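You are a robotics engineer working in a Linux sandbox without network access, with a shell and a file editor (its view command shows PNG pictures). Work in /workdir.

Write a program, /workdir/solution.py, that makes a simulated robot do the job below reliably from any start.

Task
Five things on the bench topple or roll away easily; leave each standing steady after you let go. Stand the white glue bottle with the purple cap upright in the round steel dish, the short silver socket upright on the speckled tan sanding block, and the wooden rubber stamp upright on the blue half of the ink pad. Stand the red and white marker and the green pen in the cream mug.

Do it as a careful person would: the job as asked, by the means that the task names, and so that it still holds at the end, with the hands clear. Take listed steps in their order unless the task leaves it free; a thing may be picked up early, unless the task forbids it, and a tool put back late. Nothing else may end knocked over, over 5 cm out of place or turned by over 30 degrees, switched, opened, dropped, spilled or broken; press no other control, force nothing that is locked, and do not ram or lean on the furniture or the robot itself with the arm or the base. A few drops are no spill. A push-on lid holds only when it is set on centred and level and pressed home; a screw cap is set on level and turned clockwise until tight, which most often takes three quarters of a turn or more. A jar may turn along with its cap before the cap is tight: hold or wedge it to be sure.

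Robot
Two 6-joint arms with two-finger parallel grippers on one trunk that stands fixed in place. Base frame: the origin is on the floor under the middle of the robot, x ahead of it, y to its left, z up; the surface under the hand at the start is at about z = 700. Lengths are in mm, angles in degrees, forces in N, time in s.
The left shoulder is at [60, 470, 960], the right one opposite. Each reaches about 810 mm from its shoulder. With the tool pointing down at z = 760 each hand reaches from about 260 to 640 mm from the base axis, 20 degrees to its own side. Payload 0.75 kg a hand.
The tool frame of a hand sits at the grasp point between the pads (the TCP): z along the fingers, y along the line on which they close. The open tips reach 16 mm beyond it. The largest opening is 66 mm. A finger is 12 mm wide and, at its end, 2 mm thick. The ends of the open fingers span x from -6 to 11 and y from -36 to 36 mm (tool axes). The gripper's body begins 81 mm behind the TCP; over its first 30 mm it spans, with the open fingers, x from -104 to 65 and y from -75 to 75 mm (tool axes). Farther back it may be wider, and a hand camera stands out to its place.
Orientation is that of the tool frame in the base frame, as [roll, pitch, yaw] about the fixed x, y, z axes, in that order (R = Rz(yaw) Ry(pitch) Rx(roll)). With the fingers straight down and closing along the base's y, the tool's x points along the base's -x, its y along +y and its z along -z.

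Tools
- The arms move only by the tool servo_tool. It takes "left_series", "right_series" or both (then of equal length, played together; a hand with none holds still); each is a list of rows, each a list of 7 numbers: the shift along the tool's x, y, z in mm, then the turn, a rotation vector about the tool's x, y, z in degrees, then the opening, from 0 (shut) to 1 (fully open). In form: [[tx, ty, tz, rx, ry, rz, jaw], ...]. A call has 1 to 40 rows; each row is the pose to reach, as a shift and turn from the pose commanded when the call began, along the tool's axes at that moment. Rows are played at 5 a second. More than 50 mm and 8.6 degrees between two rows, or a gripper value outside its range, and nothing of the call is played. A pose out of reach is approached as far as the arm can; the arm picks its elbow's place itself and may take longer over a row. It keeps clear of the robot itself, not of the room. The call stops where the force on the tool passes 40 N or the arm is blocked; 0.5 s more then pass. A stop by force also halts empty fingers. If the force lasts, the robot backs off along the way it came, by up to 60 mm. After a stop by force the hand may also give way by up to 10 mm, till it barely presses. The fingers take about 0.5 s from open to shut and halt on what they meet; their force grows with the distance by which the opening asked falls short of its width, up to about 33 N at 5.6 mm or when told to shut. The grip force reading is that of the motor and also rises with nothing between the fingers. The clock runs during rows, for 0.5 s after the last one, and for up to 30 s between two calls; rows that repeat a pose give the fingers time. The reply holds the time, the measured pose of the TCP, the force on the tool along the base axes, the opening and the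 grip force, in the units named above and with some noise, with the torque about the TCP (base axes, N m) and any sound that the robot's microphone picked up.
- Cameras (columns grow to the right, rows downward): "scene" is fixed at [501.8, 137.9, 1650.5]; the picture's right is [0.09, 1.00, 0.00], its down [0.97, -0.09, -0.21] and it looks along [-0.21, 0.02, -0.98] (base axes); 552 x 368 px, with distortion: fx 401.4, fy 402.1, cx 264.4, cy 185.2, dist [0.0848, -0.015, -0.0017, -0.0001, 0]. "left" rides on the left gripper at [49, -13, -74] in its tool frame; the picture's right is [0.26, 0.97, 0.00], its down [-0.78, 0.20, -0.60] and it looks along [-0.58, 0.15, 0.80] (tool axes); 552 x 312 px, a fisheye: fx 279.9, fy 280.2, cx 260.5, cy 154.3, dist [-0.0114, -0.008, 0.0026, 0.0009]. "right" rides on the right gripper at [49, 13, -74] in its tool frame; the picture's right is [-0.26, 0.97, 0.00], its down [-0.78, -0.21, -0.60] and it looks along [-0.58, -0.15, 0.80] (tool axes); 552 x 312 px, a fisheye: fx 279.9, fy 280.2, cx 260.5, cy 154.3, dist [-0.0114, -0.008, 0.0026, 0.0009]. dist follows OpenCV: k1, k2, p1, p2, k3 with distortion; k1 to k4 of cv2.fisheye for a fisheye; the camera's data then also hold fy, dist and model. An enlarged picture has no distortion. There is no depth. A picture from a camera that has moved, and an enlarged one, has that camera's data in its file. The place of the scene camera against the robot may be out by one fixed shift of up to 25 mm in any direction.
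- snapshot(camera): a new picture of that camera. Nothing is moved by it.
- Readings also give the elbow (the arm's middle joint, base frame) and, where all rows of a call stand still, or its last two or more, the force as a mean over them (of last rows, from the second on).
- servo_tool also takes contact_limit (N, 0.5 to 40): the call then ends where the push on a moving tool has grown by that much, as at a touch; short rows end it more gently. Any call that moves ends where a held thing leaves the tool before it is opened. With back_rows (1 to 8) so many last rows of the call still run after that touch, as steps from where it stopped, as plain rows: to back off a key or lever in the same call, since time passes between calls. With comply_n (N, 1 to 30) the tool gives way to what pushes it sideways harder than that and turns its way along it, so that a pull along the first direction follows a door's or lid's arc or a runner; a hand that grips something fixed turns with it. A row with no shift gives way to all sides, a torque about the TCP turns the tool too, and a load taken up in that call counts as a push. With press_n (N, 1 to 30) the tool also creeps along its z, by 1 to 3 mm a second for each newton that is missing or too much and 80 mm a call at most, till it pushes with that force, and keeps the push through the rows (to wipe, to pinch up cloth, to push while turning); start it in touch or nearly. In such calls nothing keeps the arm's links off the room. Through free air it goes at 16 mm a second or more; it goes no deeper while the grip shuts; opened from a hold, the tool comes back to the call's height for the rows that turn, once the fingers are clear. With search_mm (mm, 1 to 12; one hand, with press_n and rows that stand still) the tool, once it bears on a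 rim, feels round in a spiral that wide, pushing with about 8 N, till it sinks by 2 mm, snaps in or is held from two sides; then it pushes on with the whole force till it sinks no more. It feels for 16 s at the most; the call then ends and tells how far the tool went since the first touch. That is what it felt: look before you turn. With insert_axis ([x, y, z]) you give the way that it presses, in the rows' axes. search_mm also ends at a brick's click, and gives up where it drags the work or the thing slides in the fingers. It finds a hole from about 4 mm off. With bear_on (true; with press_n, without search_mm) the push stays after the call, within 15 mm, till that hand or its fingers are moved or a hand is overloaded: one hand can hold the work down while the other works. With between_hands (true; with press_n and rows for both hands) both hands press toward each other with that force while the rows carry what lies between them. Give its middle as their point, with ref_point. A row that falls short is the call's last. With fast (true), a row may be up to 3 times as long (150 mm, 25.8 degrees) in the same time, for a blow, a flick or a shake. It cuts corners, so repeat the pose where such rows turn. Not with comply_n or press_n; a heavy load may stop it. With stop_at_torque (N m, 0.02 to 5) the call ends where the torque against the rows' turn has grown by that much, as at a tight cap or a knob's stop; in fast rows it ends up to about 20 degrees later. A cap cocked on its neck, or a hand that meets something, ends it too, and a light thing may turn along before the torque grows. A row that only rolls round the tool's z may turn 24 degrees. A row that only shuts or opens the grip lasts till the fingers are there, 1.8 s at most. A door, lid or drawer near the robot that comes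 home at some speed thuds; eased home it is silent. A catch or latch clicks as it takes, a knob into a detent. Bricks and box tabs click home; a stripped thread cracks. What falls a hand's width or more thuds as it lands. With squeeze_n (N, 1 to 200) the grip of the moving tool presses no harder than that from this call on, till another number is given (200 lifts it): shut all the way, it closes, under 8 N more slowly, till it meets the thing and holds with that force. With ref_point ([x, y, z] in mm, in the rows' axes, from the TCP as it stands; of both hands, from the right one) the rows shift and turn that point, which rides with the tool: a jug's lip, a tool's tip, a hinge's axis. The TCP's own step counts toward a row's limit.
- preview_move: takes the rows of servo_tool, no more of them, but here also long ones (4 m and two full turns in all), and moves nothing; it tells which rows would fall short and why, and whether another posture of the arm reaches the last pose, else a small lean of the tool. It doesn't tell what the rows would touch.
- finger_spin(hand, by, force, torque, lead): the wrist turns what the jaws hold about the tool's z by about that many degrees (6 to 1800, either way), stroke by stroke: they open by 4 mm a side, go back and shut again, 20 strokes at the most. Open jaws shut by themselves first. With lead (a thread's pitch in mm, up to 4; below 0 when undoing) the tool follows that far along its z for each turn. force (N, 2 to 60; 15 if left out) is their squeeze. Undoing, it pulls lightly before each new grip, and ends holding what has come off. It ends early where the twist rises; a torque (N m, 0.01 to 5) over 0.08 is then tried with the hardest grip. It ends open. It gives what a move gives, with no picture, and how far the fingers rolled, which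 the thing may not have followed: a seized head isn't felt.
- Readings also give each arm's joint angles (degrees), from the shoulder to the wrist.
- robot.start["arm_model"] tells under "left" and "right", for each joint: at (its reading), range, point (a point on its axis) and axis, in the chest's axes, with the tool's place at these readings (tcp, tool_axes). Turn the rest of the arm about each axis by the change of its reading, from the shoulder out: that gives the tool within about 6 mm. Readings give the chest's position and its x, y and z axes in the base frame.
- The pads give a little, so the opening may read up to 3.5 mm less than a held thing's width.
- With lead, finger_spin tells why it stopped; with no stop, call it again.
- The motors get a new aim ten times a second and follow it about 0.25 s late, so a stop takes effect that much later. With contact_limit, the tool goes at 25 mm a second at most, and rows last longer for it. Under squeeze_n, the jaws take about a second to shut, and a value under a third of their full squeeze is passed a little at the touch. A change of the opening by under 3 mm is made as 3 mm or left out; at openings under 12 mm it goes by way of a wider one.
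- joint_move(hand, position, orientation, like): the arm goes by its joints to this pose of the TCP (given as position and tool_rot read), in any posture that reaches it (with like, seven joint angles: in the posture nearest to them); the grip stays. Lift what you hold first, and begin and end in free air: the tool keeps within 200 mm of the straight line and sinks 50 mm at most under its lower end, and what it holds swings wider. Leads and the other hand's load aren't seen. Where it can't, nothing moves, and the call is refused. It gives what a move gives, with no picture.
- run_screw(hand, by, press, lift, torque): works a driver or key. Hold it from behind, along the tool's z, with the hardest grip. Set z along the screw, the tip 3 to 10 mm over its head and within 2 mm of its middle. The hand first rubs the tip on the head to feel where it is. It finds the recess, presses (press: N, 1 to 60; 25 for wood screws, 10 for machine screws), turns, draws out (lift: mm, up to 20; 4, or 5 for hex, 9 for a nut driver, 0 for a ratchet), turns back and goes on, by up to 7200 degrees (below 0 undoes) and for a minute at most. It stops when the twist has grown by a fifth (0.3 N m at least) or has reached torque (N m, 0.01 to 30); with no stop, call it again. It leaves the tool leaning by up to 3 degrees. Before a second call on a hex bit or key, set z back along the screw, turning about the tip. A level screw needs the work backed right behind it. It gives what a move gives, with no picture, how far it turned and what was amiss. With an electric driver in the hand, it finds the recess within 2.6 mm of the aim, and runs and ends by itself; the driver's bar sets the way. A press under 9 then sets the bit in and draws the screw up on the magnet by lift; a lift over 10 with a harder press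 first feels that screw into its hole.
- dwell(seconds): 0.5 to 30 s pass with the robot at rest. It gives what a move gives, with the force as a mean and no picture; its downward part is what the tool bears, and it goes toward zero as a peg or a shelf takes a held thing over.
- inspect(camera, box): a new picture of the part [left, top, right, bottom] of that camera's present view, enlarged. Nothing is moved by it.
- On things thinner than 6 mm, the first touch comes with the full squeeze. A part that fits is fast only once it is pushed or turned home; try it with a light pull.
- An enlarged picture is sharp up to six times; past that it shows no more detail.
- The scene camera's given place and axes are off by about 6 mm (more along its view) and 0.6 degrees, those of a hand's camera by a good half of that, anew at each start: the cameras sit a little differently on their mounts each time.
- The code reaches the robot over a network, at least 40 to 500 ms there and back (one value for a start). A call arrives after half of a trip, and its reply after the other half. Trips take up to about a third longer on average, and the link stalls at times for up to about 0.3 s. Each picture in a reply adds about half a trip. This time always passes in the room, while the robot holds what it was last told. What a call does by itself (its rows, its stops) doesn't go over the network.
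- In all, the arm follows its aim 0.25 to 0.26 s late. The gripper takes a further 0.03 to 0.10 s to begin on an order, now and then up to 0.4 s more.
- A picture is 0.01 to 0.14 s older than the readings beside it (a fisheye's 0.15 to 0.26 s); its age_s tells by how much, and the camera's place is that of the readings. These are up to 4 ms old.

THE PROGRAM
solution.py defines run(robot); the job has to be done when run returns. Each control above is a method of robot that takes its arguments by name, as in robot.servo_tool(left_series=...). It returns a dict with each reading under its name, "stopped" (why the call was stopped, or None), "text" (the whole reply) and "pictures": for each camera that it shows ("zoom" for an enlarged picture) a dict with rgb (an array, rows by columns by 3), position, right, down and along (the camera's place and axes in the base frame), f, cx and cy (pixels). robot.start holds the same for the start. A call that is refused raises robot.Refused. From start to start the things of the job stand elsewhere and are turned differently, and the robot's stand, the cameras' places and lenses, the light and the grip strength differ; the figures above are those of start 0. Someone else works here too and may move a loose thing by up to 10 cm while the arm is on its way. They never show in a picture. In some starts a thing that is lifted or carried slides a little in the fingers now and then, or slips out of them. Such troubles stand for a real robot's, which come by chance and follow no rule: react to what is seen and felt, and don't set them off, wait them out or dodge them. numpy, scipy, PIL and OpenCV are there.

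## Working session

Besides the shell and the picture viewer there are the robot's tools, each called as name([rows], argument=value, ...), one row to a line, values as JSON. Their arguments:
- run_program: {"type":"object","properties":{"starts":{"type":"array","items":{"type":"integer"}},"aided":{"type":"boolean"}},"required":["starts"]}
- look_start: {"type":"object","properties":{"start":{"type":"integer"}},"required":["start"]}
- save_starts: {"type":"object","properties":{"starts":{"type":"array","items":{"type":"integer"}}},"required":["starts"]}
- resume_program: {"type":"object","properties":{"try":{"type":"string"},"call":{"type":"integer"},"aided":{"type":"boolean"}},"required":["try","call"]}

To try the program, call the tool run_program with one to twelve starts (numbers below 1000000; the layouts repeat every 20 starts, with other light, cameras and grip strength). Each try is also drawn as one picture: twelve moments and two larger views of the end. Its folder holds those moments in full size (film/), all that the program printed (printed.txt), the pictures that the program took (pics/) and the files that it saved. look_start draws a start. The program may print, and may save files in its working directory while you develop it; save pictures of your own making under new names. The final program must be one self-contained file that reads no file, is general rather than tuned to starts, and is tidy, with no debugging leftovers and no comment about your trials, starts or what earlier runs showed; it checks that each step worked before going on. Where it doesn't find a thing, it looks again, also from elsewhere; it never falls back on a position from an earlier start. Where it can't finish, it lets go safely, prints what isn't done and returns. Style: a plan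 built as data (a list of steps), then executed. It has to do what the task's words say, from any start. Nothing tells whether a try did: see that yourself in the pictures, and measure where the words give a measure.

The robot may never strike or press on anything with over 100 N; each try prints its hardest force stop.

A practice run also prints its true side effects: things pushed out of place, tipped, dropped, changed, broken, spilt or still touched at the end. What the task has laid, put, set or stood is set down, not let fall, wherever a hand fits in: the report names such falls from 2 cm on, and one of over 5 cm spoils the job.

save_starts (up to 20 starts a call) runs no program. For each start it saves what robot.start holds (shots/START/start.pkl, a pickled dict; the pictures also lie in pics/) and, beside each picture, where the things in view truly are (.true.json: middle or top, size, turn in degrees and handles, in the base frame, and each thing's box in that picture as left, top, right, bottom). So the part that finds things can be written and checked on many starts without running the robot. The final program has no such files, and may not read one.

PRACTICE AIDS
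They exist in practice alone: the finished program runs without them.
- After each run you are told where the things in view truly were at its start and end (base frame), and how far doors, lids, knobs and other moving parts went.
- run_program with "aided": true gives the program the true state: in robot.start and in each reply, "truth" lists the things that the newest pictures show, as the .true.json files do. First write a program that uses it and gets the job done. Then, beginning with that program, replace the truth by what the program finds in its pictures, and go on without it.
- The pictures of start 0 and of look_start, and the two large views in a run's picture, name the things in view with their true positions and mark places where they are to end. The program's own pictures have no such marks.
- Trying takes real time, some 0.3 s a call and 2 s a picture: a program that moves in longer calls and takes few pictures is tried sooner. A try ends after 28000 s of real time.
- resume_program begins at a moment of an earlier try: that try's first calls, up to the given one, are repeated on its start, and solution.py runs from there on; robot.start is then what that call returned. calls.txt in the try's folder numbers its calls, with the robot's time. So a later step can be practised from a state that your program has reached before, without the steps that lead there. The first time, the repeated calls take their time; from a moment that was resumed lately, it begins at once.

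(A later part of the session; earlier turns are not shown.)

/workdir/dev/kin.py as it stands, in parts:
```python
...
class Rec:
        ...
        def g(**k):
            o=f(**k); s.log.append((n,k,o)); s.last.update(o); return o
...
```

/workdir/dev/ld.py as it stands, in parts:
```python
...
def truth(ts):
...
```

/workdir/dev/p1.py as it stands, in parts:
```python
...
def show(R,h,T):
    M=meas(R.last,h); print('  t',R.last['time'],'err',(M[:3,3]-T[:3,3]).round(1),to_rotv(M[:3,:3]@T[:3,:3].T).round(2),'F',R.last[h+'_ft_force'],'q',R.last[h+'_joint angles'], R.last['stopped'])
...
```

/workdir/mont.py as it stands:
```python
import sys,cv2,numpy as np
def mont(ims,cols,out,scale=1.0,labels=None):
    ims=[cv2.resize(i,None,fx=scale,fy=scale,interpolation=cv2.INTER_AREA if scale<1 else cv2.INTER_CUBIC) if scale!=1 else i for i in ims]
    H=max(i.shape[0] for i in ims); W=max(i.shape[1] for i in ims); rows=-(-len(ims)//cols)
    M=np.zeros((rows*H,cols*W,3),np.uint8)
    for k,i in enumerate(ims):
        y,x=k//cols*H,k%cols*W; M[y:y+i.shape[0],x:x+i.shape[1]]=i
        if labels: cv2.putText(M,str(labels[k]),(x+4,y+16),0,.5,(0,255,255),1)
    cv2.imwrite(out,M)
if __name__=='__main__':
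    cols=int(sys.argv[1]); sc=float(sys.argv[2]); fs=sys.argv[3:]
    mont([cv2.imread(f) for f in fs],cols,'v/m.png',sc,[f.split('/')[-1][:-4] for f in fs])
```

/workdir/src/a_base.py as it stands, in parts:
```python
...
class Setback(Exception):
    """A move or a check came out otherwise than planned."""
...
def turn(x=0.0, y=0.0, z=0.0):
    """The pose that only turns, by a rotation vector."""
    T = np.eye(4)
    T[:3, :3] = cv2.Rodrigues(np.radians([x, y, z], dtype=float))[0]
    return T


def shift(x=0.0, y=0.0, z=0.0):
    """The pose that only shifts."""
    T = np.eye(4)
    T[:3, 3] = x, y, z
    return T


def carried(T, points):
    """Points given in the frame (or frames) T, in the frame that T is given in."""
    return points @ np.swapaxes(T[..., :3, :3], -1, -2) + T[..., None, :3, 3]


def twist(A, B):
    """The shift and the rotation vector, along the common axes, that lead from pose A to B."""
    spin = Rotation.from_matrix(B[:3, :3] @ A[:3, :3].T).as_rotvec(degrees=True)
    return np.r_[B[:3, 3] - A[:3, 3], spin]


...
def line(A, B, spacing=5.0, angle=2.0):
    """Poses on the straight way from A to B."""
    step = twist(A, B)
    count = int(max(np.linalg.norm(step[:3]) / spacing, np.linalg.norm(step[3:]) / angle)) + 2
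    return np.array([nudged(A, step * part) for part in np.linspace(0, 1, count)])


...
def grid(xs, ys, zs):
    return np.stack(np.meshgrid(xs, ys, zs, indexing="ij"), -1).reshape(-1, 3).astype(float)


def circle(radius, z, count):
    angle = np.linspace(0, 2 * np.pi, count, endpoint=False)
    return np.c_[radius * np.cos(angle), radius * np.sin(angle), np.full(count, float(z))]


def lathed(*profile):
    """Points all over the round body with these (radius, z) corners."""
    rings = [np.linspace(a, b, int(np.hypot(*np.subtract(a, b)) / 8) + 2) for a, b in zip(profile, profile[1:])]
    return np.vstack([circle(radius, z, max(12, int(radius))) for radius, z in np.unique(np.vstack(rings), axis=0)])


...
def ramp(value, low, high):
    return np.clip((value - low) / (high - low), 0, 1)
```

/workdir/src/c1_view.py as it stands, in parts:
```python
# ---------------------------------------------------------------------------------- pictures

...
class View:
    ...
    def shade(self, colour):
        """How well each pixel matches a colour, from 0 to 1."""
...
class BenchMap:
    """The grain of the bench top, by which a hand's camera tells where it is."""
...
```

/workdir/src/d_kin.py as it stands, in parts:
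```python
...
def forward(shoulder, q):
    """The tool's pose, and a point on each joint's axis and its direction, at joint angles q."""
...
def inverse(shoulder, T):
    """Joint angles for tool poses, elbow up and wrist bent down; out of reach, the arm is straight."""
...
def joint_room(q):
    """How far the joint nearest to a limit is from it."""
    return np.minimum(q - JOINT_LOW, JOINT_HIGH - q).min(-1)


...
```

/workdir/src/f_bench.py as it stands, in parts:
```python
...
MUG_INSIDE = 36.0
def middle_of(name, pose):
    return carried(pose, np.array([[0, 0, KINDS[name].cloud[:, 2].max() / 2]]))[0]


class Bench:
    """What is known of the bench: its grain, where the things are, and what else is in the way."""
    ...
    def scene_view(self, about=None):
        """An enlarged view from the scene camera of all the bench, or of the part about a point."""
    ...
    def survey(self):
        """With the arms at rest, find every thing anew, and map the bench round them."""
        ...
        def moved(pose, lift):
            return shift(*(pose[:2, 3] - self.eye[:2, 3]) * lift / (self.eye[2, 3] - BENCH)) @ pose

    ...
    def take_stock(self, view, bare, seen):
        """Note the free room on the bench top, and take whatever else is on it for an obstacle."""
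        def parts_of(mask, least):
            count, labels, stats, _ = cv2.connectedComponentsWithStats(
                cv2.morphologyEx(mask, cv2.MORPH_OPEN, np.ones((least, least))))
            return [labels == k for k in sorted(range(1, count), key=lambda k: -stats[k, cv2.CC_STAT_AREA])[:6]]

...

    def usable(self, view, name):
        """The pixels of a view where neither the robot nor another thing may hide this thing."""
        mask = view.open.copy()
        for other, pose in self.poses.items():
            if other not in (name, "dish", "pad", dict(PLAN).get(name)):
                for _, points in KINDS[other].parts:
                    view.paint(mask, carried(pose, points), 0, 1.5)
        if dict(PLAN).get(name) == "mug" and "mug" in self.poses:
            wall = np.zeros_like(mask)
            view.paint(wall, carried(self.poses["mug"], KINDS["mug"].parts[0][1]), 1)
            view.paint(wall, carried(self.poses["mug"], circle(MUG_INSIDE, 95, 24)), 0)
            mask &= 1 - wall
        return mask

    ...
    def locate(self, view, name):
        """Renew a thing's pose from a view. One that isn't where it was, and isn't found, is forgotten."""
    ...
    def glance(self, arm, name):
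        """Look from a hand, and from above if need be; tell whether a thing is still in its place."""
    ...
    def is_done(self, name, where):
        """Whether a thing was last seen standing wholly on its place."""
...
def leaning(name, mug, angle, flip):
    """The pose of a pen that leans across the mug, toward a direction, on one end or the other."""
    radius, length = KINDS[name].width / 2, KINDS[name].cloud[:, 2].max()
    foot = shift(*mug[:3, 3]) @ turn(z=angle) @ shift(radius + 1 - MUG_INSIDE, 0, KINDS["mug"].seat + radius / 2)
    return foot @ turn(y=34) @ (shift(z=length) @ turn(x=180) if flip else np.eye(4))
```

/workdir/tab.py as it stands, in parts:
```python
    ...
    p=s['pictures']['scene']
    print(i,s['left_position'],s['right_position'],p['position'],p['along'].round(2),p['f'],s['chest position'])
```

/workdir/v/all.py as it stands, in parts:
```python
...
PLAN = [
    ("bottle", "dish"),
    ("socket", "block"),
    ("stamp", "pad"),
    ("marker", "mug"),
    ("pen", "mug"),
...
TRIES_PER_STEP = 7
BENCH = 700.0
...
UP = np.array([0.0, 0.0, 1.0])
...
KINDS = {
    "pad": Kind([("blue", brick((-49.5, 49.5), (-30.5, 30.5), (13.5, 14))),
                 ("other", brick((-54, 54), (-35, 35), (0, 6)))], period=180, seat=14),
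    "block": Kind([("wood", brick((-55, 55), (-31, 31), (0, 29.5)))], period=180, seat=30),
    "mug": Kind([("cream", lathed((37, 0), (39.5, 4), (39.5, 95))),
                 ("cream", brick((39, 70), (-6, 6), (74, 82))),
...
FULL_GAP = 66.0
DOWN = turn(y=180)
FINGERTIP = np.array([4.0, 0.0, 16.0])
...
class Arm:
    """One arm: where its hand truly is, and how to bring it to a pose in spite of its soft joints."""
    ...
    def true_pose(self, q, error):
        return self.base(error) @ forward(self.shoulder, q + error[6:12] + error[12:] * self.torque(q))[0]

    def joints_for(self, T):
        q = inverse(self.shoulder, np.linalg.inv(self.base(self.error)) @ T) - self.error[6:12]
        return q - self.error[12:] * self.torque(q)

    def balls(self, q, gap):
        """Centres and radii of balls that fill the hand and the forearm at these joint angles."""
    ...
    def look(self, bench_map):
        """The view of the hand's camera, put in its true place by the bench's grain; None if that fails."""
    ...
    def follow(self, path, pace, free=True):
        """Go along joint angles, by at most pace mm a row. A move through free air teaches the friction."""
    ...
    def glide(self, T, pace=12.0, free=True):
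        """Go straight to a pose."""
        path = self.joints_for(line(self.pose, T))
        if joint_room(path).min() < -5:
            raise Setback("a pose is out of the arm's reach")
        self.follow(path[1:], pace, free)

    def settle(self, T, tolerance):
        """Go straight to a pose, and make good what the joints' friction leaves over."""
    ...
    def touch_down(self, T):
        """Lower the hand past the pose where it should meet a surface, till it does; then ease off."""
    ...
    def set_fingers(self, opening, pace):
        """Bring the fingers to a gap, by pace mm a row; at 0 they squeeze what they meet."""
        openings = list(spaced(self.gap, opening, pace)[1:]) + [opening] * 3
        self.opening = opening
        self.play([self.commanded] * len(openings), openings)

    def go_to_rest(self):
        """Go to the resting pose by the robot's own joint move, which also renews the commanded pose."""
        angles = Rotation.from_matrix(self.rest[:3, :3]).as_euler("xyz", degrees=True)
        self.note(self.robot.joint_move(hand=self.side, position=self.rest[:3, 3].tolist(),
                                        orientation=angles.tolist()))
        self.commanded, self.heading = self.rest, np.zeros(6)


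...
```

View /workdir/v/m.png

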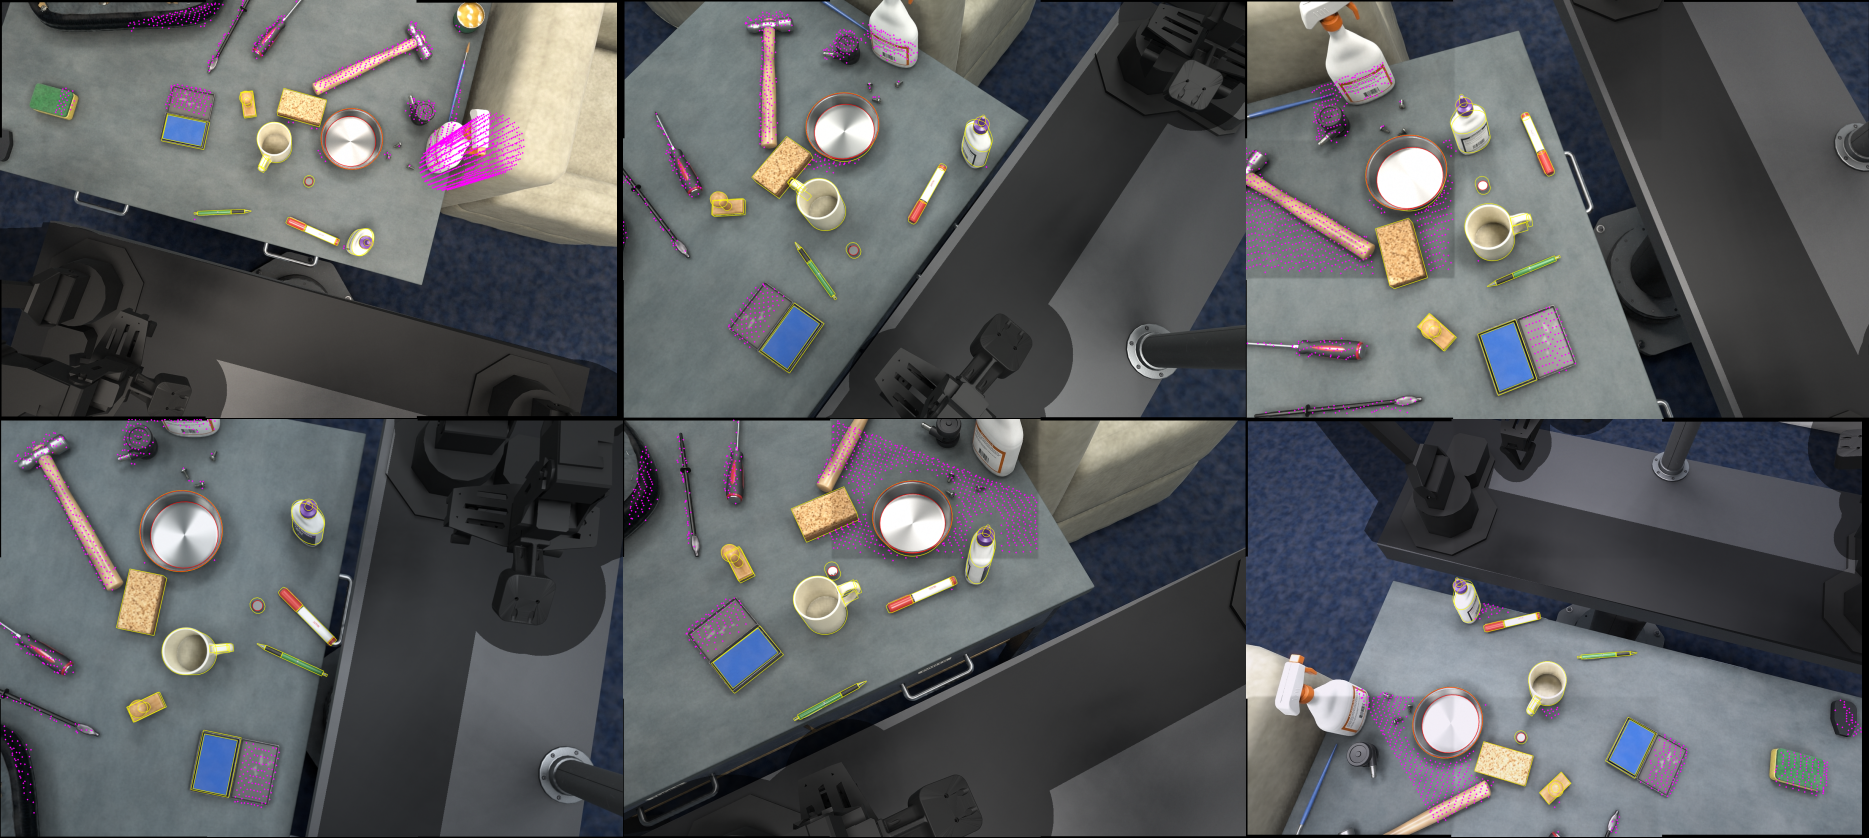

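```bash
cd /workdir && python3 - <<'E'
s=open('src/f_bench.py').read()
a=s.index('        def parts_of(mask, least):'); b=s.index('    def usable(')
s=s[:a]+'''        def patches(mask, least):
            count, labels, stats, _ = cv2.connectedComponentsWithStats(
                cv2.morphologyEx(mask, cv2.MORPH_OPEN, np.ones((7, 7))))
            areas = stats[:, cv2.CC_STAT_AREA]
            return [np.uint8(labels == k) for k in sorted(range(1, count), key=lambda k: -areas[k]) if areas[k] > least]

        def from_above(image):
            return view.from_above(image, BenchMap.LOW, BenchMap.SIZE, BENCH)

        plain = patches(seen, 1500) or [np.ones_like(seen)]
        top = cv2.fillConvexPoly(np.zeros_like(seen), cv2.convexHull(cv2.findNonZero(plain[0])), 1)
        free = top & sum(plain)
        self.room = cv2.distanceTransform(free, cv2.DIST_L2, 5)
        stuff = top & from_above(bare) & (1 - cv2.dilate(free, np.ones((11, 11))))
        thick = cv2.distanceTransform(stuff, cv2.DIST_L2, 5)[::6, ::6]
        spots = np.argwhere(thick > 3)
        clutter = [np.c_[BenchMap.LOW + 6 * spots, BENCH + np.minimum(4 * thick[tuple(spots.T)], 35)]]
        white = np.uint8(from_above(view.shade("white") * bare) > 0.5) & (1 - free)
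        for patch in patches(stuff | white, 2500):
            if (patch & white).sum() > 2000 and (patch & stuff).sum() > 300:    # a big bottle, which is tall
                offsets = BenchMap.LOW + np.argwhere(patch & stuff) - self.eye[:2, 3]
                nearest = offsets[np.linalg.norm(offsets, axis=1).argmin()]
                foot = self.eye[:2, 3] + nearest * (1 + 28 / max(np.linalg.norm(nearest), 1))
                if np.linalg.norm(foot - self.poses.get("pad", DOWN)[:2, 3]) > 140:
                    clutter.append(lathed((52, 0), (52, 275), (1, 275)) + (*foot, BENCH))
        self.clutter = np.vstack(clutter)

'''+s[b:]
open('src/f_bench.py','w').write(s)
E
cat > src/g_plan.py <<'E'
# ---------------------------------------------------------------------------------- planning

APPROACH = 90.0     # the hand comes in, and leaves, straight along its fingers over this length
FINGER_BALLS = 12


@dataclass
class Move:
    """A way for one arm to take a thing to a new pose."""

    arm: Arm
    hold: np.ndarray    # the thing's pose in the tool frame
    opening: float      # the gap of the fingers as they come in
    goal: np.ndarray    # the pose in which the thing is let go
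    cost: float


def grasps(name, pose):
    """Tool poses that take a thing as it rests now, with the gap to come in by and a cost for each."""
    kind, found = KINDS[name], []
    upright, level = pose[2, 2] > 0.9, carried(pose, kind.cloud)[:, 2].min()
    for rank, height in enumerate(kind.grips):
        grip = carried(pose, np.array([[0, 0, height]]))[0]
        if upright:
            floor = level + kind.lowest_tip
            choices = grid(range(0, 360, 15), (-20, -8, 4, 14, 24, 34, 44, 54, 64), [0])
        else:
            floor = level + (3.0 if kind.stands else 0.0)
            along = np.degrees(np.arctan2(pose[1, 2], pose[0, 2]))
            choices = grid((along, along + 180), np.arange(-30, 61, 7.5), (0, -10, 10, -20, 20))
        for yaw, tilt, roll in choices:
            opening = kind.width + (24 if upright or kind.stands else 20 if roll == 0 else 13)
            R = turn(z=yaw) @ turn(x=roll) @ turn(y=-tilt) @ DOWN
            ends = grid((-4.9, 4.9), (-opening / 2 - 2, opening / 2 + 2), [0])
            depth = min(13.0, (grip[2] - floor + carried(R, ends)[:, 2].min()) / -R[2, 2])
            if depth > 0.3:
                cost = 0.25 * rank + (roll / 18) ** 2 + 0.5 * ramp(-depth, -5, 0)
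                cost += ((tilt - 8) / (50 if tilt > 8 else 25)) ** 2 if upright else (tilt / 70) ** 2
                found.append((shift(*grip) @ R @ shift(*(depth * UP - FINGERTIP)), opening, cost))
    return [np.array(column) for column in zip(*found)]


def goals_on(where, place):
    """Poses in which a thing may be let go on its place, and a cost for each."""
    seat = place @ shift(z=KINDS[where].seat)
    if where == "pad":
        angles = np.array([0, 180, -8, 8, 172, 188])
        return np.array([seat @ turn(z=angle) for angle in angles]), 0.3 * (angles % 180 > 0)
    return np.array([seat @ turn(z=angle) for angle in range(0, 360, 15)]), np.zeros(24)


def goals_in_mug(bench, name, by_top):
    """Poses of a pen that stands in the mug, clear of its wall and the other pen, and a cost for each."""
    kind, mug = KINDS[name], bench.poses["mug"]
    length, radius = kind.cloud[:, 2].max(), kind.width / 2
    choices = grid(range(0, 360, 15), (6, 18), range(17))
    offsets = np.vstack([np.zeros(3), circle(11, 0, 4), circle(20, 0, 12)])
    end = np.eye(4) if by_top else shift(z=length) @ turn(y=180)
    poses = np.array([shift(*mug[:3, 3] + offsets[int(k)]) @ turn(z=yaw) @ shift(z=KINDS["mug"].seat + 44)
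                      @ turn(x=lean) @ shift(z=-42 / np.cos(np.radians(lean))) for yaw, lean, k in choices])
    axis = carried(poses, np.outer(np.linspace(0, 90, 10), UP))
    room = MUG_INSIDE - radius - np.linalg.norm(axis[..., :2] - mug[:2, 3], axis=-1).max(1)
    for other, pose in bench.poses.items():
        if other != name and bench.is_done(other, "mug"):
            tree = cKDTree(carried(pose, KINDS[other].cloud))
            swept = np.concatenate([axis + lift * UP for lift in range(0, 100, 12)], 1)
            room = np.minimum(room, tree.query(swept)[0].min(1) - radius)
    good = room > min(4.0, room.max() - 2)
    return poses[good] @ end, ramp(-room[good], -14, 0) * 2


def hover_height(where):
    """How far over its goal a thing is brought before it is lowered."""
    return {"dish": 50.0, "mug": 108.0}.get(where, 32.0)


def posture_cost(arm, poses):
    """A cost for reaching tool poses; infinite beyond the joints' limits."""
    q = arm.joints_for(poses)
    room = joint_room(q)
    cost = 1.5 * ramp(-room, -16, 0) ** 2 + 0.3 * (q[..., 3] / 90) ** 2 + 0.15 * (q[..., 5] / 120) ** 2
    return np.where(room > 0, cost, np.inf)


def clearance(arm, obstacles, q, gap, load=None):
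    """The room that hand, forearm and load (points in the tool frame) have at each of some postures."""
    centres, radii = arm.balls(q, gap)
    room = np.minimum(obstacles.query(centres, distance_upper_bound=100)[0], 100) - radii
    over_bench = centres[..., FINGER_BALLS:, 2] - radii[FINGER_BALLS:] - BENCH
    room = np.minimum(room.min(-1), over_bench.min(-1))
    if load is not None:
        points = carried(arm.true_pose(q, arm.error), load)
        near = np.minimum(obstacles.query(points, distance_upper_bound=50)[0], points[..., 2] - BENCH)
        room = np.minimum(room, near.min(-1))
    return room


def room_cost(arm, obstacles, poses, gap, lift):
    """A cost for the tight spots at tool poses, and on the ways that back off from them or lift them."""
    ways = [poses @ shift(z=-back) for back in np.linspace(0, APPROACH, 5)]
    ways += [shift(z=share * lift) @ poses for share in (0.33, 0.67, 1)]
    q = arm.joints_for(np.array(ways))
    room = clearance(arm, obstacles, q, gap).min(0)
    return np.where((room > 3) & (joint_room(q).min(0) > -2), 3 * ramp(-room, -24, 0) ** 2, np.inf)


def release_gap(name):
    return KINDS[name].width + (22 if KINDS[name].stands else 13)


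def best_goal(bench, arm, name, where, holds, costs, goals=None):
    """Among ways to hold a thing, each with its cost, the best one and its goal: (cost, index, goal)."""
    obstacles, kind = bench.obstacles(arm, [name]), KINDS[name]
    tcp_height = np.linalg.inv(holds)[:, 2, 3]
    by_top = tcp_height > kind.cloud[:, 2].max() / 2
    best = (np.inf, None, None)
    for top in np.unique(by_top):
        chosen = np.flatnonzero((by_top == top) & np.isfinite(costs))
        if goals is not None:
            poses, extra = goals, np.zeros(len(goals))
        elif where == "mug":
            poses, extra = goals_in_mug(bench, name, top)
        else:
            poses, extra = goals_on(where, bench.poses[where])
        tools = poses @ np.linalg.inv(holds[chosen])[:, None]
        total = costs[chosen, None] + extra + posture_cost(arm, tools)
        if where == "mug" or kind.stands and holds[0, 2, 2] ** 2 < 0.5:
            lean = np.degrees(np.arccos(np.clip(-tools[..., 2, 2], -1, 1)))
            total += (lean / 50) ** 2 + (where == "mug") * (tools[..., 2, 0] < 0)
        order = np.argsort(total, axis=None)[:np.isfinite(total).sum()]
        for batch in np.array_split(order[:3000], 15):
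            i, j = np.unravel_index(batch, total.shape)
            if len(batch) == 0 or total[i[0], j[0]] > best[0]:
                break
            full = total[i, j] + room_cost(arm, obstacles, tools[i, j], release_gap(name), hover_height(where))
            k = full.argmin()
            best = min(best, (full[k], chosen[i[k]], poses[j[k]]), key=lambda choice: choice[0])
    return best


def best_move(bench, name, pose, where, goals=None):
    """The best way for either arm to take a thing from a pose to its place, or to one of some goals."""
    tools, openings, costs = grasps(name, pose)
    moves = []
    for arm in bench.arms:
        total = costs + posture_cost(arm, tools)
        obstacles = bench.obstacles(arm, [name])
        for opening in np.unique(openings):
            some = np.isfinite(total) & (openings == opening)
            if some.any():
                total[some] += room_cost(arm, obstacles, tools[some], opening, 60.0)
        holds = np.linalg.inv(tools) @ pose
        cost, k, goal = best_goal(bench, arm, name, where, holds, total, goals)
        if np.isfinite(cost):
            moves.append(Move(arm, holds[k], openings[k], goal, cost))
    return min(moves, key=lambda move: move.cost, default=None)


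def free_spots(bench, name, near):
    """For free spots of the bench, the nearest to a point first, poses in which a thing may rest there."""
    kind = KINDS[name]
    spots = BenchMap.LOW + 30 * np.argwhere(bench.room[::30, ::30] > (45 if kind.stands else 75))
    for other, pose in bench.poses.items():
        if other != name:
            spots = spots[cKDTree(carried(pose, KINDS[other].cloud)[:, :2]).query(spots)[0] > 55]
    for spot in sorted(spots, key=lambda spot: np.linalg.norm(spot - near))[:20]:
        yield np.array([shift(*spot, BENCH) @ turn(z=angle) @ kind.rests[0] for angle in range(0, 360, 30)])


def plan_move(bench, name, where):
    """A move that brings a thing to its place or, where no arm can, to a spot from which one can."""
    pose = bench.poses[name]
    options = [(best_move(bench, name, pose, where), where, 0.0)]
    if options[0][0] is None or options[0][0].cost > 6:
        for goals in free_spots(bench, name, (pose[:2, 3] + bench.poses[where][:2, 3]) / 6 + (200, 0)):
            first = best_move(bench, name, pose, None, goals)
            second = first and best_move(bench, name, first.goal, where)
            if second:
                options.append((first, None, second.cost + 1.5))
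            if len(options) > 4:
                break
    options = [option for option in options if option[0]]
    if not options:
        raise Setback("no arm has a clear way to do it")
    return min(options, key=lambda option: option[0].cost + option[2])[:2]


def route(arm, obstacles, end):
    """Joint angles of a clear way from the hand's pose to another, in three legs: up, across and down."""
    load = carried(arm.hold, KINDS[arm.held].cloud[::7]) if arm.held else None
    lifts = (0, 30, 60, 100, 150, 210)

    def legs_from(pose):
        legs = [arm.joints_for(line(pose, shift(z=lift) @ pose, 10.0)) for lift in lifts]
        rooms = [clearance(arm, obstacles, leg, arm.opening) for leg in legs]
        return [(lift, leg) for lift, leg, room in zip(lifts, legs, rooms)
                if joint_room(leg).min() > -4 and room.min() > min(room[0] - 3, 12)]

    best = (np.inf, None)
    downs = legs_from(end)
    for lift, up in legs_from(arm.pose):
        for drop, down in downs:
            across = np.linspace(up[-1], down[-1], int(np.abs(up[-1] - down[-1]).max() / 2.5) + 3)
            room = clearance(arm, obstacles, across, arm.opening, load).min()
            if room > 8:
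                best = min(best, (lift + drop + 25 * max(0, 30 - room), (up, across, down[::-1])),
                           key=lambda choice: choice[0])
    if best[1] is None:
        raise Setback("no clear way for the arm")
    return [leg for leg in best[1] if np.abs(leg[0] - leg[-1]).max() > 0.2]


E
cat > src/h_job.py <<'E'
# --------------------------------------------------------------------------------------- job

def travel(bench, arm, end):
    for leg in route(arm, bench.obstacles(arm), end):
        arm.follow(leg, 28.0 if arm.held else 40.0)


def lookouts(arm):
    """Poses high over the bench from which a hand's camera sees its different parts."""
    for x, y, yaw, tilt in ((330, 170, -35, -15), (400, 40, -45, -12), (400, 330, 0, -12), (300, 260, -80, -20),
                            (470, 180, -20, 0), (300, 400, 25, -15)):
        yield shift(x, y * arm.sign, 990) @ turn(z=yaw * arm.sign) @ turn(y=-tilt) @ DOWN


def get_bearings(bench, arm):
    """Before a hand first goes near anything, find out where it truly is."""
    for pose in lookouts(arm):
        if arm.last_seen is None:
            travel(bench, arm, pose)
            arm.look(bench.map)
    if arm.last_seen is None:
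        raise Setback("the hand's camera can't make out the bench")


def seek(bench, names):
    """Look from the hands for things that the scene camera doesn't show."""
    for arm in bench.arms:
        for pose in lookouts(arm):
            if all(name in bench.poses for name in names):
                break
            travel(bench, arm, pose)
            view = arm.look(bench.map)
            for name in names if view else ():
                if name not in bench.poses:
                    bench.locate(view, name)
        withdraw(bench, arm)
    missing = [name for name in names if name not in bench.poses]
    if missing:
        raise Setback(f"can't find the {' or the '.join(missing)}")


def pick(bench, name, move):
    """Come up to a thing, looking on the way, and take it."""
    arm, kind = move.arm, KINDS[name]
    first = bench.poses[name]
    grasp = first @ np.linalg.inv(move.hold)

    def target(back):
        now = bench.poses[name]
        change = shift(*(now - first)[:3, 3]) if first[2, 2] > 0.9 else now @ np.linalg.inv(first)
        return change @ grasp @ shift(z=-back)

    def check():
        if not bench.glance(arm, name):
            raise Setback(f"the {name} isn't where it was")

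    get_bearings(bench, arm)
    arm.set_fingers(move.opening, 30.0)
    travel(bench, arm, target(APPROACH))
    check()
    arm.settle(target(50.0), 4.0)
    check()
    arm.settle(target(22.0), 2.0)
    check()
    if kind.stands:
        arm.settle(target(0.0), 1.2)
        check()
    else:
        arm.settle(shift(z=5) @ target(0.0), 1.5)
        check()
        arm.touch_down(target(0.0))
    arm.set_fingers(kind.width - 2, 5.0)
    arm.set_fingers(0.0, 30.0)
    if not -6 < arm.gap - kind.width < 5:
        raise Setback(f"the fingers closed to {arm.gap:.0f} mm, not on the {name}")
    hold = np.linalg.inv(arm.pose) @ bench.poses.pop(name)
    grip = min(carried(hold, np.outer(kind.grips, UP)), key=np.linalg.norm)
    arm.held, arm.hold = name, shift(y=-grip[1]) @ hold
    arm.glide(shift(z=14) @ arm.pose, free=False)


def put(bench, arm, where, goal):
    """Carry the held thing to a goal and let go of it there; False if its place is no longer there."""
    name = arm.held
    start = bench.poses[where] if where else np.eye(4)

    def target(lift):
        change = (bench.poses[where] - start)[:3, 3] if where else np.zeros(3)
        return shift(*change + lift * UP) @ goal @ np.linalg.inv(arm.hold)

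    def in_place():
        return bench.glance(arm, where) if where else arm.look(bench.map) or True

    travel(bench, arm, target(hover_height(where)))
    if not in_place():
        return False
    for lift in (hover_height(where) - 12, 14.0):
        arm.settle(target(lift), 2.0)
        if not in_place():
            arm.glide(shift(z=hover_height(where) - lift) @ arm.pose)
            return False
    if where == "mug":
        arm.glide(target(0.0), pace=6.0, free=False)
    elif arm.touch_down(target(0.0)) > 11:
        arm.glide(target(hover_height(where)))
        return False
    bench.poses[name], arm.held = arm.pose @ arm.hold, None
    arm.opening = KINDS[name].width + 3
    arm.set_fingers(release_gap(name), 4.0)
    arm.glide(arm.pose @ shift(z=-APPROACH), free=False)
    return True


def deliver(bench, arm, where, origin):
    """Bring the held thing to its place, following that if it has been moved."""
    for _ in range(4):
        if where not in bench.poses:
            travel(bench, arm, shift(z=40) @ origin)
            bench.locate(bench.scene_view(), where)
        if where not in bench.poses:
            break
        goal = best_goal(bench, arm, arm.held, where, arm.hold[None], np.zeros(1))[2]
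        if goal is None:
            break
        if put(bench, arm, where, goal):
            return
    raise Setback(f"the {where} isn't where it was")


def put_aside(bench, arm, near):
    """Set the held thing down on a free spot of the bench."""
    for goals in free_spots(bench, arm.held, near):
        goal = best_goal(bench, arm, arm.held, None, arm.hold[None], np.zeros(1), goals)[2]
        try:
            if goal is not None and put(bench, arm, None, goal):
                return
        except Setback as setback:
            print(f"setting it aside: {setback}")
        if not arm.held:
            return


def withdraw(bench, arm):
    """Bring an arm back to its rest, out of the scene camera's view."""
    for _ in range(4):
        try:
            if arm.opening < arm.gap + 1 and not arm.held:
                arm.set_fingers(min(arm.gap + 20, FULL_GAP), 6.0)
            if clearance(arm, bench.obstacles(arm), arm.joints, arm.opening) < 10:
                arm.glide(arm.pose @ shift(z=-60), free=False)
            travel(bench, arm, arm.true_pose(inverse(arm.shoulder, arm.rest), arm.error))
            arm.go_to_rest()
            return
        except (Setback, arm.robot.Refused) as setback:
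            print(f"withdrawing the {arm.side} arm: {setback}")


def attempt(bench, name, where):
    """One go at a step. Whatever happens, it ends with empty hands at rest."""
    if name not in bench.poses or where not in bench.poses:
        seek(bench, (where, name))
        if bench.is_done(name, where):
            return
    move, where = plan_move(bench, name, where)
    arm, origin = move.arm, bench.poses[name]
    try:
        pick(bench, name, move)
        if where:
            deliver(bench, arm, where, origin @ np.linalg.inv(arm.hold))
        else:
            put(bench, arm, None, move.goal)
    finally:
        if arm.held:
            put_aside(bench, arm, middle_of(name, origin)[:2])
        withdraw(bench, arm)


def run(robot):
    arms = [Arm(robot, side) for side in ("left", "right")]
    for arm in sorted(arms, key=lambda arm: -abs(arm.reading[1, 3])):
        arm.go_to_rest()
    bench = Bench(robot, arms)
    tries = dict.fromkeys(PLAN, 0)
    while True:
        bench.survey()
        open_steps = [step for step in PLAN if not bench.is_done(*step)]
        step = next((step for step in open_steps if tries[step] < TRIES_PER_STEP), None)
        if step is None:
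            break
        tries[step] += 1
        try:
            attempt(bench, *step)
        except (Setback, robot.Refused) as setback:
            print(f"{step[0]} to {step[1]}: {setback}")
    for name, where in open_steps:
        print(f"not done: the {name} isn't standing on or in the {where}")
    if not open_steps:
        print("done: all five things stand in their places")
E
cat > t19.py <<'E'
exec(open('dev/ld.py').read())
import json
def layout(i):
    ts=[]
    for c in ['scene','left','right']: ts+=json.load(open(f'shots/{i}/pics/000_{c}.true.json'))['things']
    T=truth(ts); P={}
    if 'dish' not in T: T['dish']=(np.array([665,113,714.]),0,0)
    for n,(c,y,_) in T.items():
        P[n]=shift(c[0],c[1],700)@(turn(z=y+90*(1 if n=='marker' else -1))@KINDS[n].rests[0] if not KINDS[n].stands else turn(z=y))
    return P
def desc(arm,T):
    q=arm.joints_for(T); z=T[:3,2]; return f"t{np.degrees(np.arccos(-z[2]))*(1 if T[2,0]<=0 else -1):.0f} m{joint_room(q):.0f}"
if __name__=='__main__':
  for i in map(int,sys.argv[1:]) if sys.argv[1:] else range(20):
    class R: start=pickle.load(open(f'shots/{i}/start.pkl','rb'))
    arms=[Arm(R,h) for h in ('left','right')]; B=Bench(R,arms); B.poses=layout(i); B.room[130:500,300:1200]=99; o=[]; t=time.time()
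    for name,where in PLAN:
      for rep in range(2):
        try: m,w=plan_move(B,name,where)
        except Setback as e: o.append(f'{name} FAIL'); break
        a=m.arm; g=B.poses[name]@np.linalg.inv(m.hold); p=m.goal@np.linalg.inv(m.hold); r=''
        try:
            a.reading=a.rest; a.held=None; a.opening=m.opening; route(a,B.obstacles(a),g@shift(z=-APPROACH))
            a.reading=shift(z=14)@g; a.held=name; a.hold=m.hold; B.poses.pop(name); a.opening=0; legs=route(a,B.obstacles(a),shift(z=hover_height(w))@p)
            r=f" h{max(carried(forward(a.shoulder,l)[0]@m.hold,KINDS[name].cloud)[...,2].min(1).max() for l in legs)-700:.0f}"
            a.held=None; B.poses[name]=m.goal; a.opening=release_gap(name); a.reading=p@shift(z=-APPROACH); route(a,B.obstacles(a),a.rest)
        except Setback as e: r=' NOROUTE'+str(a.held)
        a.held=None
        B.poses[name]=m.goal
        if w=='mug': d=m.goal[:3,2]*np.sign(m.goal[2,2]); B.poses[name]=leaning(name,B.poses['mug'],np.degrees(np.arctan2(d[1],d[0])),m.goal[2,2]<0)
        o.append(f"{name[:3]} {a.side[0]} {m.cost:.1f} {desc(a,g)}>{desc(a,p)}{r}{'' if w else ' RELAY'}")
        if w: break
    print(i,' | '.join(o),round(time.time()-t))
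E
python3 t19.py
```

```text
0 bot l 0.3 t34 m16>t34 m14 h124 | soc l 1.9 t24 m19>t24 m8 h164 | sta l 0.3 t14 m11>t14 m13 h50 | mar l 1.9 t30 m19>t-42 m14 h178 | pen l 3.5 t-30 m17>t42 m17 h180 3
1 bot l 0.3 t34 m15>t34 m14 h94 | soc l 2.0 t24 m16>t24 m6 h164 | sta l 0.1 t14 m18>t14 m17 h46 | mar l 1.6 t38 m18>t-35 m17 h178 | pen l 4.0 t-30 m17>t42 m22 h149 3
2 bot r 0.1 t14 m32>t14 m12 h76 | soc l 1.7 t24 m11>t24 m11 h122 | sta l 0.0 t14 m15>t14 m19 h46 | mar l 3.0 t12 m16>t-65 m14 h178 | pen l 4.1 t-30 m22>t42 m27 h149 3
3 bot r 0.0 t14 m20>t14 m35 h76 | soc r 2.5 t14 m21>t14 m2 h164 | sta l 0.1 t14 m13>t14 m19 h46 | mar r 2.3 t15 m20>t-57 m14 h164 | pen l 4.6 t8 m18>t-76 m12 h153 3
4 bot r 0.1 t14 m20>t14 m12 h72 | soc l 1.7 t24 m24>t24 m11 h164 | sta l 0.2 t14 m14>t14 m14 h51 | mar l 1.9 t25 m17>t-50 m15 h178 | pen l 4.6 t18 m11>t-69 m8 h166 3
5 bot r 0.0 t14 m14>t14 m28 h44 RELAY | bot l 0.7 t44 m13>t44 m11 h94 | soc l 1.4 t24 m20>t24 m16 h162 | sta l 0.0 t4 m24>t4 m20 h46 | mar l 3.5 t25 m1>t-50 m17 h224 | pen l 4.3 t23 m5>t-61 m21 h150 4
6 bot r 0.1 t14 m23>t14 m12 h94 | soc l 1.7 t24 m17>t24 m10 h162 | sta l 0.2 t4 m13>t4 m15 h54 | mar r 4.2 t36 m23>t-54 m5 h179 | pen l 4.7 t18 m10>t-69 m14 h180 3
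7 bot r 0.0 t14 m23>t14 m29 h76 | soc r 2.4 t34 m13>t34 m7 h122 | sta l 1.0 t34 m6>t34 m17 h76 | mar r 1.9 t31 m16>t-42 m15 h218 | pen r 3.2 t30 m11>t-54 m15 h180 3
8 bot l 0.3 t34 m16>t34 m14 h94 | soc l 2.9 t24 m13>t24 m7 h162 | sta l 0.0 t4 m24>t4 m20 h47 | mar l 1.9 t23 m20>t-50 m15 h148 | pen l 3.1 t30 m16>t-42 m24 h220 3
9 bot r 0.0 t14 m19>t14 m29 h94 | socket FAIL | sta l 0.3 t24 m14>t24 m14 h46 | mar r 1.9 t30 m15>t-42 m16 h178 | pen l 3.6 t38 m17>t-46 m9 h220 9
10 bot r 0.0 t4 m19>t4 m35 h94 | soc r 1.6 t14 m12>t14 m11 h122 | sta l 0.4 t24 m11>t24 m28 h76 | mar r 1.6 t38 m13>t-35 m17 h218 | pen r 4.7 t18 m20>t-57 m20 h179 4
11 bot r 0.0 t14 m18>t14 m33 h77 | soc r 1.5 t24 m24>t24 m16 h92 | sta l 2.2 t44 m1>t44 m18 h106 | mar r 2.0 t31 m22>t-42 m15 h178 | pen r 3.1 t45 m13>t-27 m22 h269 4
12 bot r 0.0 t14 m18>t14 m29 h94 | soc r 2.3 t34 m24>t34 m7 h162 | sta l 0.4 t24 m11>t24 m21 h76 | mar r 1.7 t30 m24>t-42 m16 h148 | pen r 3.2 t38 m14>t-34 m15 h149 3
13 bot l 0.2 t24 m18>t24 m12 h124 | soc l 4.5 t14 m5>t14 m0 h74 | sta l 0.1 t4 m15>t4 m21 h48 | mar l 2.1 t15 m20>t-57 m15 h178 | pen l 4.2 t25 m15>t-62 m15 h180 3
14 bot r 0.0 t4 m17>t4 m31 h73 | soc r 1.8 t24 m15>t24 m11 h224 | sta l 0.3 t24 m15>t24 m33 h76 | mar l 2.0 t38 m10>t-46 m12 h149 | pen r 3.3 t30 m19>t-54 m12 h180 4
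15 bot r 0.0 t4 m20>t4 m31 h94 | soc r 1.8 t24 m12>t24 m11 h164 | sta l 1.0 t34 m7>t34 m23 h76 | mar r 1.8 t38 m19>t-35 m18 h178 | pen l 4.5 t25 m14>t-50 m16 h179 3
16 bot l 0.3 t34 m15>t34 m14 h94 | soc l 1.8 t24 m17>t24 m8 h164 | sta l 0.3 t14 m11>t14 m14 h50 | mar l 1.5 t38 m21>t-34 m16 h148 | pen l 3.9 t25 m16>t-62 m19 h150 3
17 bot r 0.2 t14 m14>t14 m31 h164 | soc r 2.2 t4 m10>t4 m9 h74 | sta r 0.7 t34 m10>t34 m10 h46 | mar r 1.8 t39 m14>t-35 m17 h168 | pen r 4.8 t8 m23>t-76 m25 h180 4
18 bot r 0.0 t14 m17>t14 m35 h94 | soc r 2.0 t24 m22>t24 m11 h164 | sta l 2.0 t34 m3>t34 m13 h55 | mar r 5.2 t21 m7>t-66 m28 h148 | pen l 5.2 t53 m7>t-31 m16 h150 3
19 bot r 0.0 t14 m17>t14 m25 h74 | soc r 2.2 t34 m15>t34 m6 h92 | sta l 0.9 t34 m10>t34 m17 h46 | mar r 2.1 t23 m15>t-50 m14 h178 | pen l 4.6 t25 m17>t-50 m8 h149 3
```

```bash
cd /workdir && python3 - <<'E'
s=open('src/g_plan.py').read()
a=s.index('    if where == "pad":\n        angles'); b=s.index('def goals_in_mug')
s=s[:a]+'''    if where == "pad":
        choices = grid((0, -10, 10), [0], (0, -8, 8, 172, 180, 188))
        costs = np.abs(choices[:, 0]) / 40 + 0.3 * (choices[:, 2] % 180 > 0)
    else:
        choices = grid(*([(0, -15, 15, -30, 30), (0, -7, 7)] if where == "block" else [[0], [0]]), range(0, 360, 15))
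        costs = np.abs(choices[:, 0]) / 70 + np.abs(choices[:, 1]) / 20
    return np.array([seat @ shift(x, y) @ turn(z=angle) for x, y, angle in choices]), costs


'''+s[b:]
s=s.replace('''    obstacles, kind = bench.obstacles(arm, [name]), KINDS[name]
    tcp_height''','''    obstacles, kind = bench.obstacles(arm, [name] + [where] * (where in ("block", "pad"))), KINDS[name]
    tcp_height''')
s=s.replace('''if where == "mug" or kind.stands and holds[0, 2, 2] ** 2 < 0.5:
            lean = np.degrees(np.arccos(np.clip(-tools[..., 2, 2], -1, 1)))
            total += (lean / 50) ** 2 + (where == "mug") * (tools[..., 2, 0] < 0)
''','''total += (np.degrees(np.arccos(np.clip(-tools[..., 2, 2], -1, 1))) / 55) ** 2
        if where == "mug":
            total += 1.5 * (tools[..., 2, 0] < 0)   # so held, the hand's camera would look past the mug
''').replace("(50 if tilt > 8 else 25)","(80 if tilt > 8 else 25)")
open('src/g_plan.py','w').write(s)
E
python3 t19.py 0 3 7 9 12 13 17 | cut -c1-120
cat > dev/tail.py <<'E'


# ---- dev only
import pickle as _pk, time as _tm
_T=[]; _run=run; _LOG=[]; _ST={'n':0}
def _f(a,n=1): return np.array2string(np.round(np.asarray(a,float),n),separator=' ',max_line_width=300,suppress_small=True,formatter={'float':lambda v:f'{v:.{n}f}'})
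def _tr(*a): _T.append(f"[{_ST['n']}] "+' '.join(str(x) for x in a))
def _wrap(owner,name,fmt):
    f=getattr(owner,name) if not isinstance(owner,dict) else owner[name]
    def g(*a,**k):
        try: r=f(*a,**k)
        except Exception as e: _tr(name,'EXC',repr(e)[:150]); raise
        s=fmt(r,*a,**k)
        if s is not None: _tr(name,s)
        return r
    if isinstance(owner,dict): owner[name]=g
    else: setattr(owner,name,g)
def _tilt(T): return round(float(np.degrees(np.arccos(np.clip(-T[2,2],-1,1)))*(1 if T[2,0]<=0 else -1)))
_wrap(Arm,'follow',lambda r,a,path,pace,free=True: f"{a.side[0]} p{pace:.0f}{'' if free else ' touch'} at {_f(a.pose[:3,3],0)} miss {_f(twist(a.true_pose(path[-1],a.error),a.pose)[:3])} dq {_f(a.joints-path[-1],2)} h {_f(a.heading,0)} gap {a.gap} F {_f(_ST['last'][a.side+'_ft_force'],0)}")
_wrap(Arm,'believe',lambda r,a,q,g,s,n: f"{r} {_f(twist(g,s))} sd {_f(np.sqrt(np.diag(n))[:3])} lens {_f((a.lens-a.mount)[:3,3])}")
_wrap(Arm,'look',lambda r,a,m: None if r else 'FAILED')
_wrap(Arm,'set_fingers',lambda r,a,o,p: f"{o} -> {a.gap}")
_wrap(Arm,'touch_down',lambda r,a,T: f"{r:.1f} after {_f(twist(T,a.pose)[:3])}")
_rf=refit
def refit(v,u,k,p):
    r=_rf(v,u,k,p); _ST['fit']=(r,p); return r
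_wrap(Bench,'verdict',lambda r,b,v,n: f"{n} {'scene' if v.pose[2,3]>1500 else 'hand'} {r} "+(lambda x: f"score {x[0].score:.2f} shown {x[0].shown:.2f} d {_f(middle_of(n,x[0].pose)-middle_of(n,x[1]))}" if x else '')(_ST.pop('fit',None)))
_wrap(Bench,'spot',lambda r,b,v,u,n: f"{n} {r.score:.2f} {r.shown:.2f} {_f(middle_of(n,r.pose),0)} z{r.pose[2,2]:.2f}" if b.scaled else None)
_wrap(Bench,'survey',lambda r,b: ' '.join(f"{n}{_f(middle_of(n,p),0)}" for n,p in b.poses.items()))
_wrap(globals(),'plan_move',lambda r,b,n,w: f"{n}->{r[1]} {r[0].arm.side} cost {r[0].cost:.1f} tilt {_tilt(b.poses[n]@np.linalg.inv(r[0].hold))}>{_tilt(r[0].goal@np.linalg.inv(r[0].hold))} q {_f(r[0].arm.joints_for(b.poses[n]@np.linalg.inv(r[0].hold)),0)} {_f(r[0].arm.joints_for(r[0].goal@np.linalg.inv(r[0].hold)),0)}")
class _Rec:
    def __init__(s,r): s.r=r; s.start=r.start; s.Refused=r.Refused; _LOG.append(('start',{},r.start))
    def __getattr__(s,n):
        f=getattr(s.r,n)
        def g(**k):
            _ST['n']+=1
            try: o=f(**k)
            except s.Refused as e: _LOG.append((n,k,{'refused':str(e)})); raise
            if 'left_position' in o: _ST['last']=o
            if o.get('stopped'): _tr('STOPPED',o['stopped'])
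            _LOG.append((n,k,{**o,'pictures':{c:{**p,'rgb':cv2.imencode('.png',p['rgb'])[1]} for c,p in o.get('pictures',{}).items()}})); return o
        return g
def run(robot):
    t=_tm.time()
    try: _run(_Rec(robot))
    finally:
        print('calls',_ST['n'],'time',_ST['last']['time'],'real',round(_tm.time()-t)); open('trace.txt','w').write('\n'.join(_T)+'\n'); _pk.dump(_LOG,open('log.pkl','wb'))
E
cat > build.sh <<'E'
#!/bin/sh
# ./build.sh [dev]
cd /workdir; cat src/*.py > solution.py; [ "$1" = dev ] && cat dev/tail.py >> solution.py; python3 -c "import ast;ast.parse(open('solution.py').read())"; wc -l solution.py
E
chmod +x build.sh; ./build.sh dev
```

```text
0 bot l 0.6 t34 m16>t34 m14 h124 | soc l 1.5 t24 m19>t24 m8 h164 | sta l 0.4 t14 m11>t14 m13 h50 | mar l 1.8 t23 m17>t-5
3 bot r 0.0 t4 m33>t4 m31 h76 | soc r 1.1 t14 m21>t14 m8 h114 | sta l 0.2 t14 m13>t14 m19 h46 | mar r 2.1 t15 m20>t-57 m
7 bot r 0.0 t4 m37>t4 m23 h76 | soc r 1.7 t34 m13>t34 m6 h114 | sta l 1.3 t34 m6>t34 m17 h76 | mar r 1.8 t31 m16>t-42 m1
9 bot r 0.0 t4 m32>t4 m23 h94 | soc r 3.3 t24 m10>t24 m3 h224 | sta l 0.4 t24 m14>t24 m14 h46 | mar r 1.7 t30 m15>t-42 m
12 bot r 0.0 t4 m31>t4 m23 h94 | soc r 1.5 t34 m24>t34 m7 h122 | sta l 0.5 t24 m11>t24 m21 h76 | mar r 1.6 t30 m24>t-42 
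13 bot l 0.3 t24 m18>t24 m12 h124 | soc l 3.0 t14 m5>t14 m4 h74 | sta l 0.1 t4 m15>t4 m21 h48 | mar l 1.9 t15 m20>t-57 m
17 bot r 0.3 t14 m14>t14 m31 h164 | soc r 0.8 t4 m10>t4 m9 h74 | sta r 0.9 t34 m10>t34 m10 h46 | mar r 1.7 t39 m14>t-35 
1526 solution.py
```

run_program(starts=[0])

```text
start 0: the program ran to its end; ended at 1225 s after 700 calls; force stops 12, the hardest at 58 N; side effects: none; picture: runs/006_start0/film.png
truly, at the start (base frame, mm): glue bottle middle [369.0, -38.0, 787.0], turned -178.0 degrees; screw dish top [550.0, 10.0, 714.0], turned -90.0 degrees; 19 mm socket middle [386.0, 184.0, 714.0], turned 153.0 degrees; sanding block middle [600.0, 150.0, 715.0], turned -90.0 degrees; rubber stamp middle [604.0, 279.0, 739.0], turned -121.0 degrees; ink pad top [392.0, 383.0, 714.0], turned -120.0 degrees; marker pen middle [309.0, 90.0, 709.0], turned -107.0 degrees; mug middle [488.0, 170.0, 747.0], turned 0.0 degrees; pen middle [288.0, 251.0, 705.0], turned 99.0 degrees; ink pad middle [423.0, 365.0, 708.0], turned -120.0 degrees; spray bottle trigger middle [544.0, -216.0, 925.0], turned to -0.0 degrees (shut 0.0, open 20.0); steel parts dish middle [550.0, 10.0, 721.0], turned -90.0 degrees; spare plate screw middle [544.0, -92.0, 704.0], turned -70.0 degrees; spray bottle middle [580.0, -210.0, 835.0], turned 10.0 degrees; spare plate screw middle [528.0, -154.0, 704.0], turned 170.0 degrees
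truly, at the end (base frame, mm): glue bottle middle [552.0, 15.0, 801.0], turned 155.0 degrees; screw dish top [550.0, 10.0, 714.0], turned -90.0 degrees; 19 mm socket middle [604.0, 175.0, 744.0], turned 166.0 degrees; sanding block middle [600.0, 150.0, 715.0], turned -90.0 degrees; rubber stamp middle [394.0, 383.0, 753.0], turned -124.0 degrees; ink pad top [392.0, 383.0, 714.0], turned -120.0 degrees; marker pen middle [458.0, 156.0, 773.0], turned 50.0 degrees; mug middle [488.0, 170.0, 747.0], turned 0.0 degrees; pen middle [473.0, 161.0, 766.0], turned 66.0 degrees
truly, parts that move: spray bottle trigger turns from 0 (shut) to 20 (open) degrees: -0 at the start, -0 to -0 on the way, -0 at the end; parts drawer slides from 0 (shut) to 330 (open) mm: 0 at the start, 0 to 0 on the way, 0 at the end; spare castor wheel turns from 0 (shut) to 360 (open) degrees: -0 at the start, -0 to -0 on the way, -0 at the end; tool drawer slides from 0 (shut) to 330 (open) mm: 0 at the start, 0 to 0 on the way, 0 at the end
): the force on the tool passed its limit at 40 N (the readings are from after the stop); the commanded pose is now the measured one
bottle to dish: stopped in row 4 (left hand): the force on the tool passed its limit at 40 N (the readings are from after the stop); the commanded pose is now the measured one
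socket to block: stopped in row 4 (right hand): the force on the tool passed its limit at 58 N (the readings are from after the stop); the commanded pose is now the measured one
socket to block: stopped in row 8 (right hand): the force on the tool passed its limit at 40 N (the readings are from after the stop); the commanded pose is now the measured one
socket to block: stopped in row 5 (right hand): the force on the tool passed its limit at 40 N (the readings are from after the stop); the commanded pose is now the measured one
socket to block: stopped in row 9 (right hand): the force on the tool passed its limit at 40 N (the readings are from after the stop); the commanded pose is now the measured one
socket to block: stopped in row 5 (right hand): the force on the tool passed its limit at 40 N (the readings are from after the stop); the commanded pose is now the measured one
socket to block: stopped in row 9 (right hand): the force on the tool passed its limit at 40 N (the readings are from after the stop); the commanded pose is now the measured one
stamp to pad: no arm has a clear way to do it
stamp to pad: no arm has a clear way to do it
stamp to pad: no arm has a clear way to do it
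stamp to pad: no arm has a clear way to do it
stamp to pad: no arm has a clear way to do it
stamp to pad: no arm has a clear way to do it
marker to mug: stopped in row 7 (left hand): the held thing left the tool; the commanded pose is now the measured one
marker to mug: stopped in row 8 (left hand): the held thing left the tool; the commanded pose is now the measured one
marker to mug: stopped in row 7 (left hand): the held thing left the tool; the commanded pose is now the measured one
marker to mug: stopped in row 8 (left hand): the held thing left the tool; the commanded pose is now the measured one
marker to mug: stopped in row 8 (left hand): the held thing left the tool; the commanded pose is now the measured one
marker to mug: stopped in row 8 (left hand): the held thing left the tool; the commanded pose is now the measured one
not done: the socket isn't standing on or in the block
not done: the stamp isn't standing on or in the pad
calls 700 time 1224.6 real 1804
```

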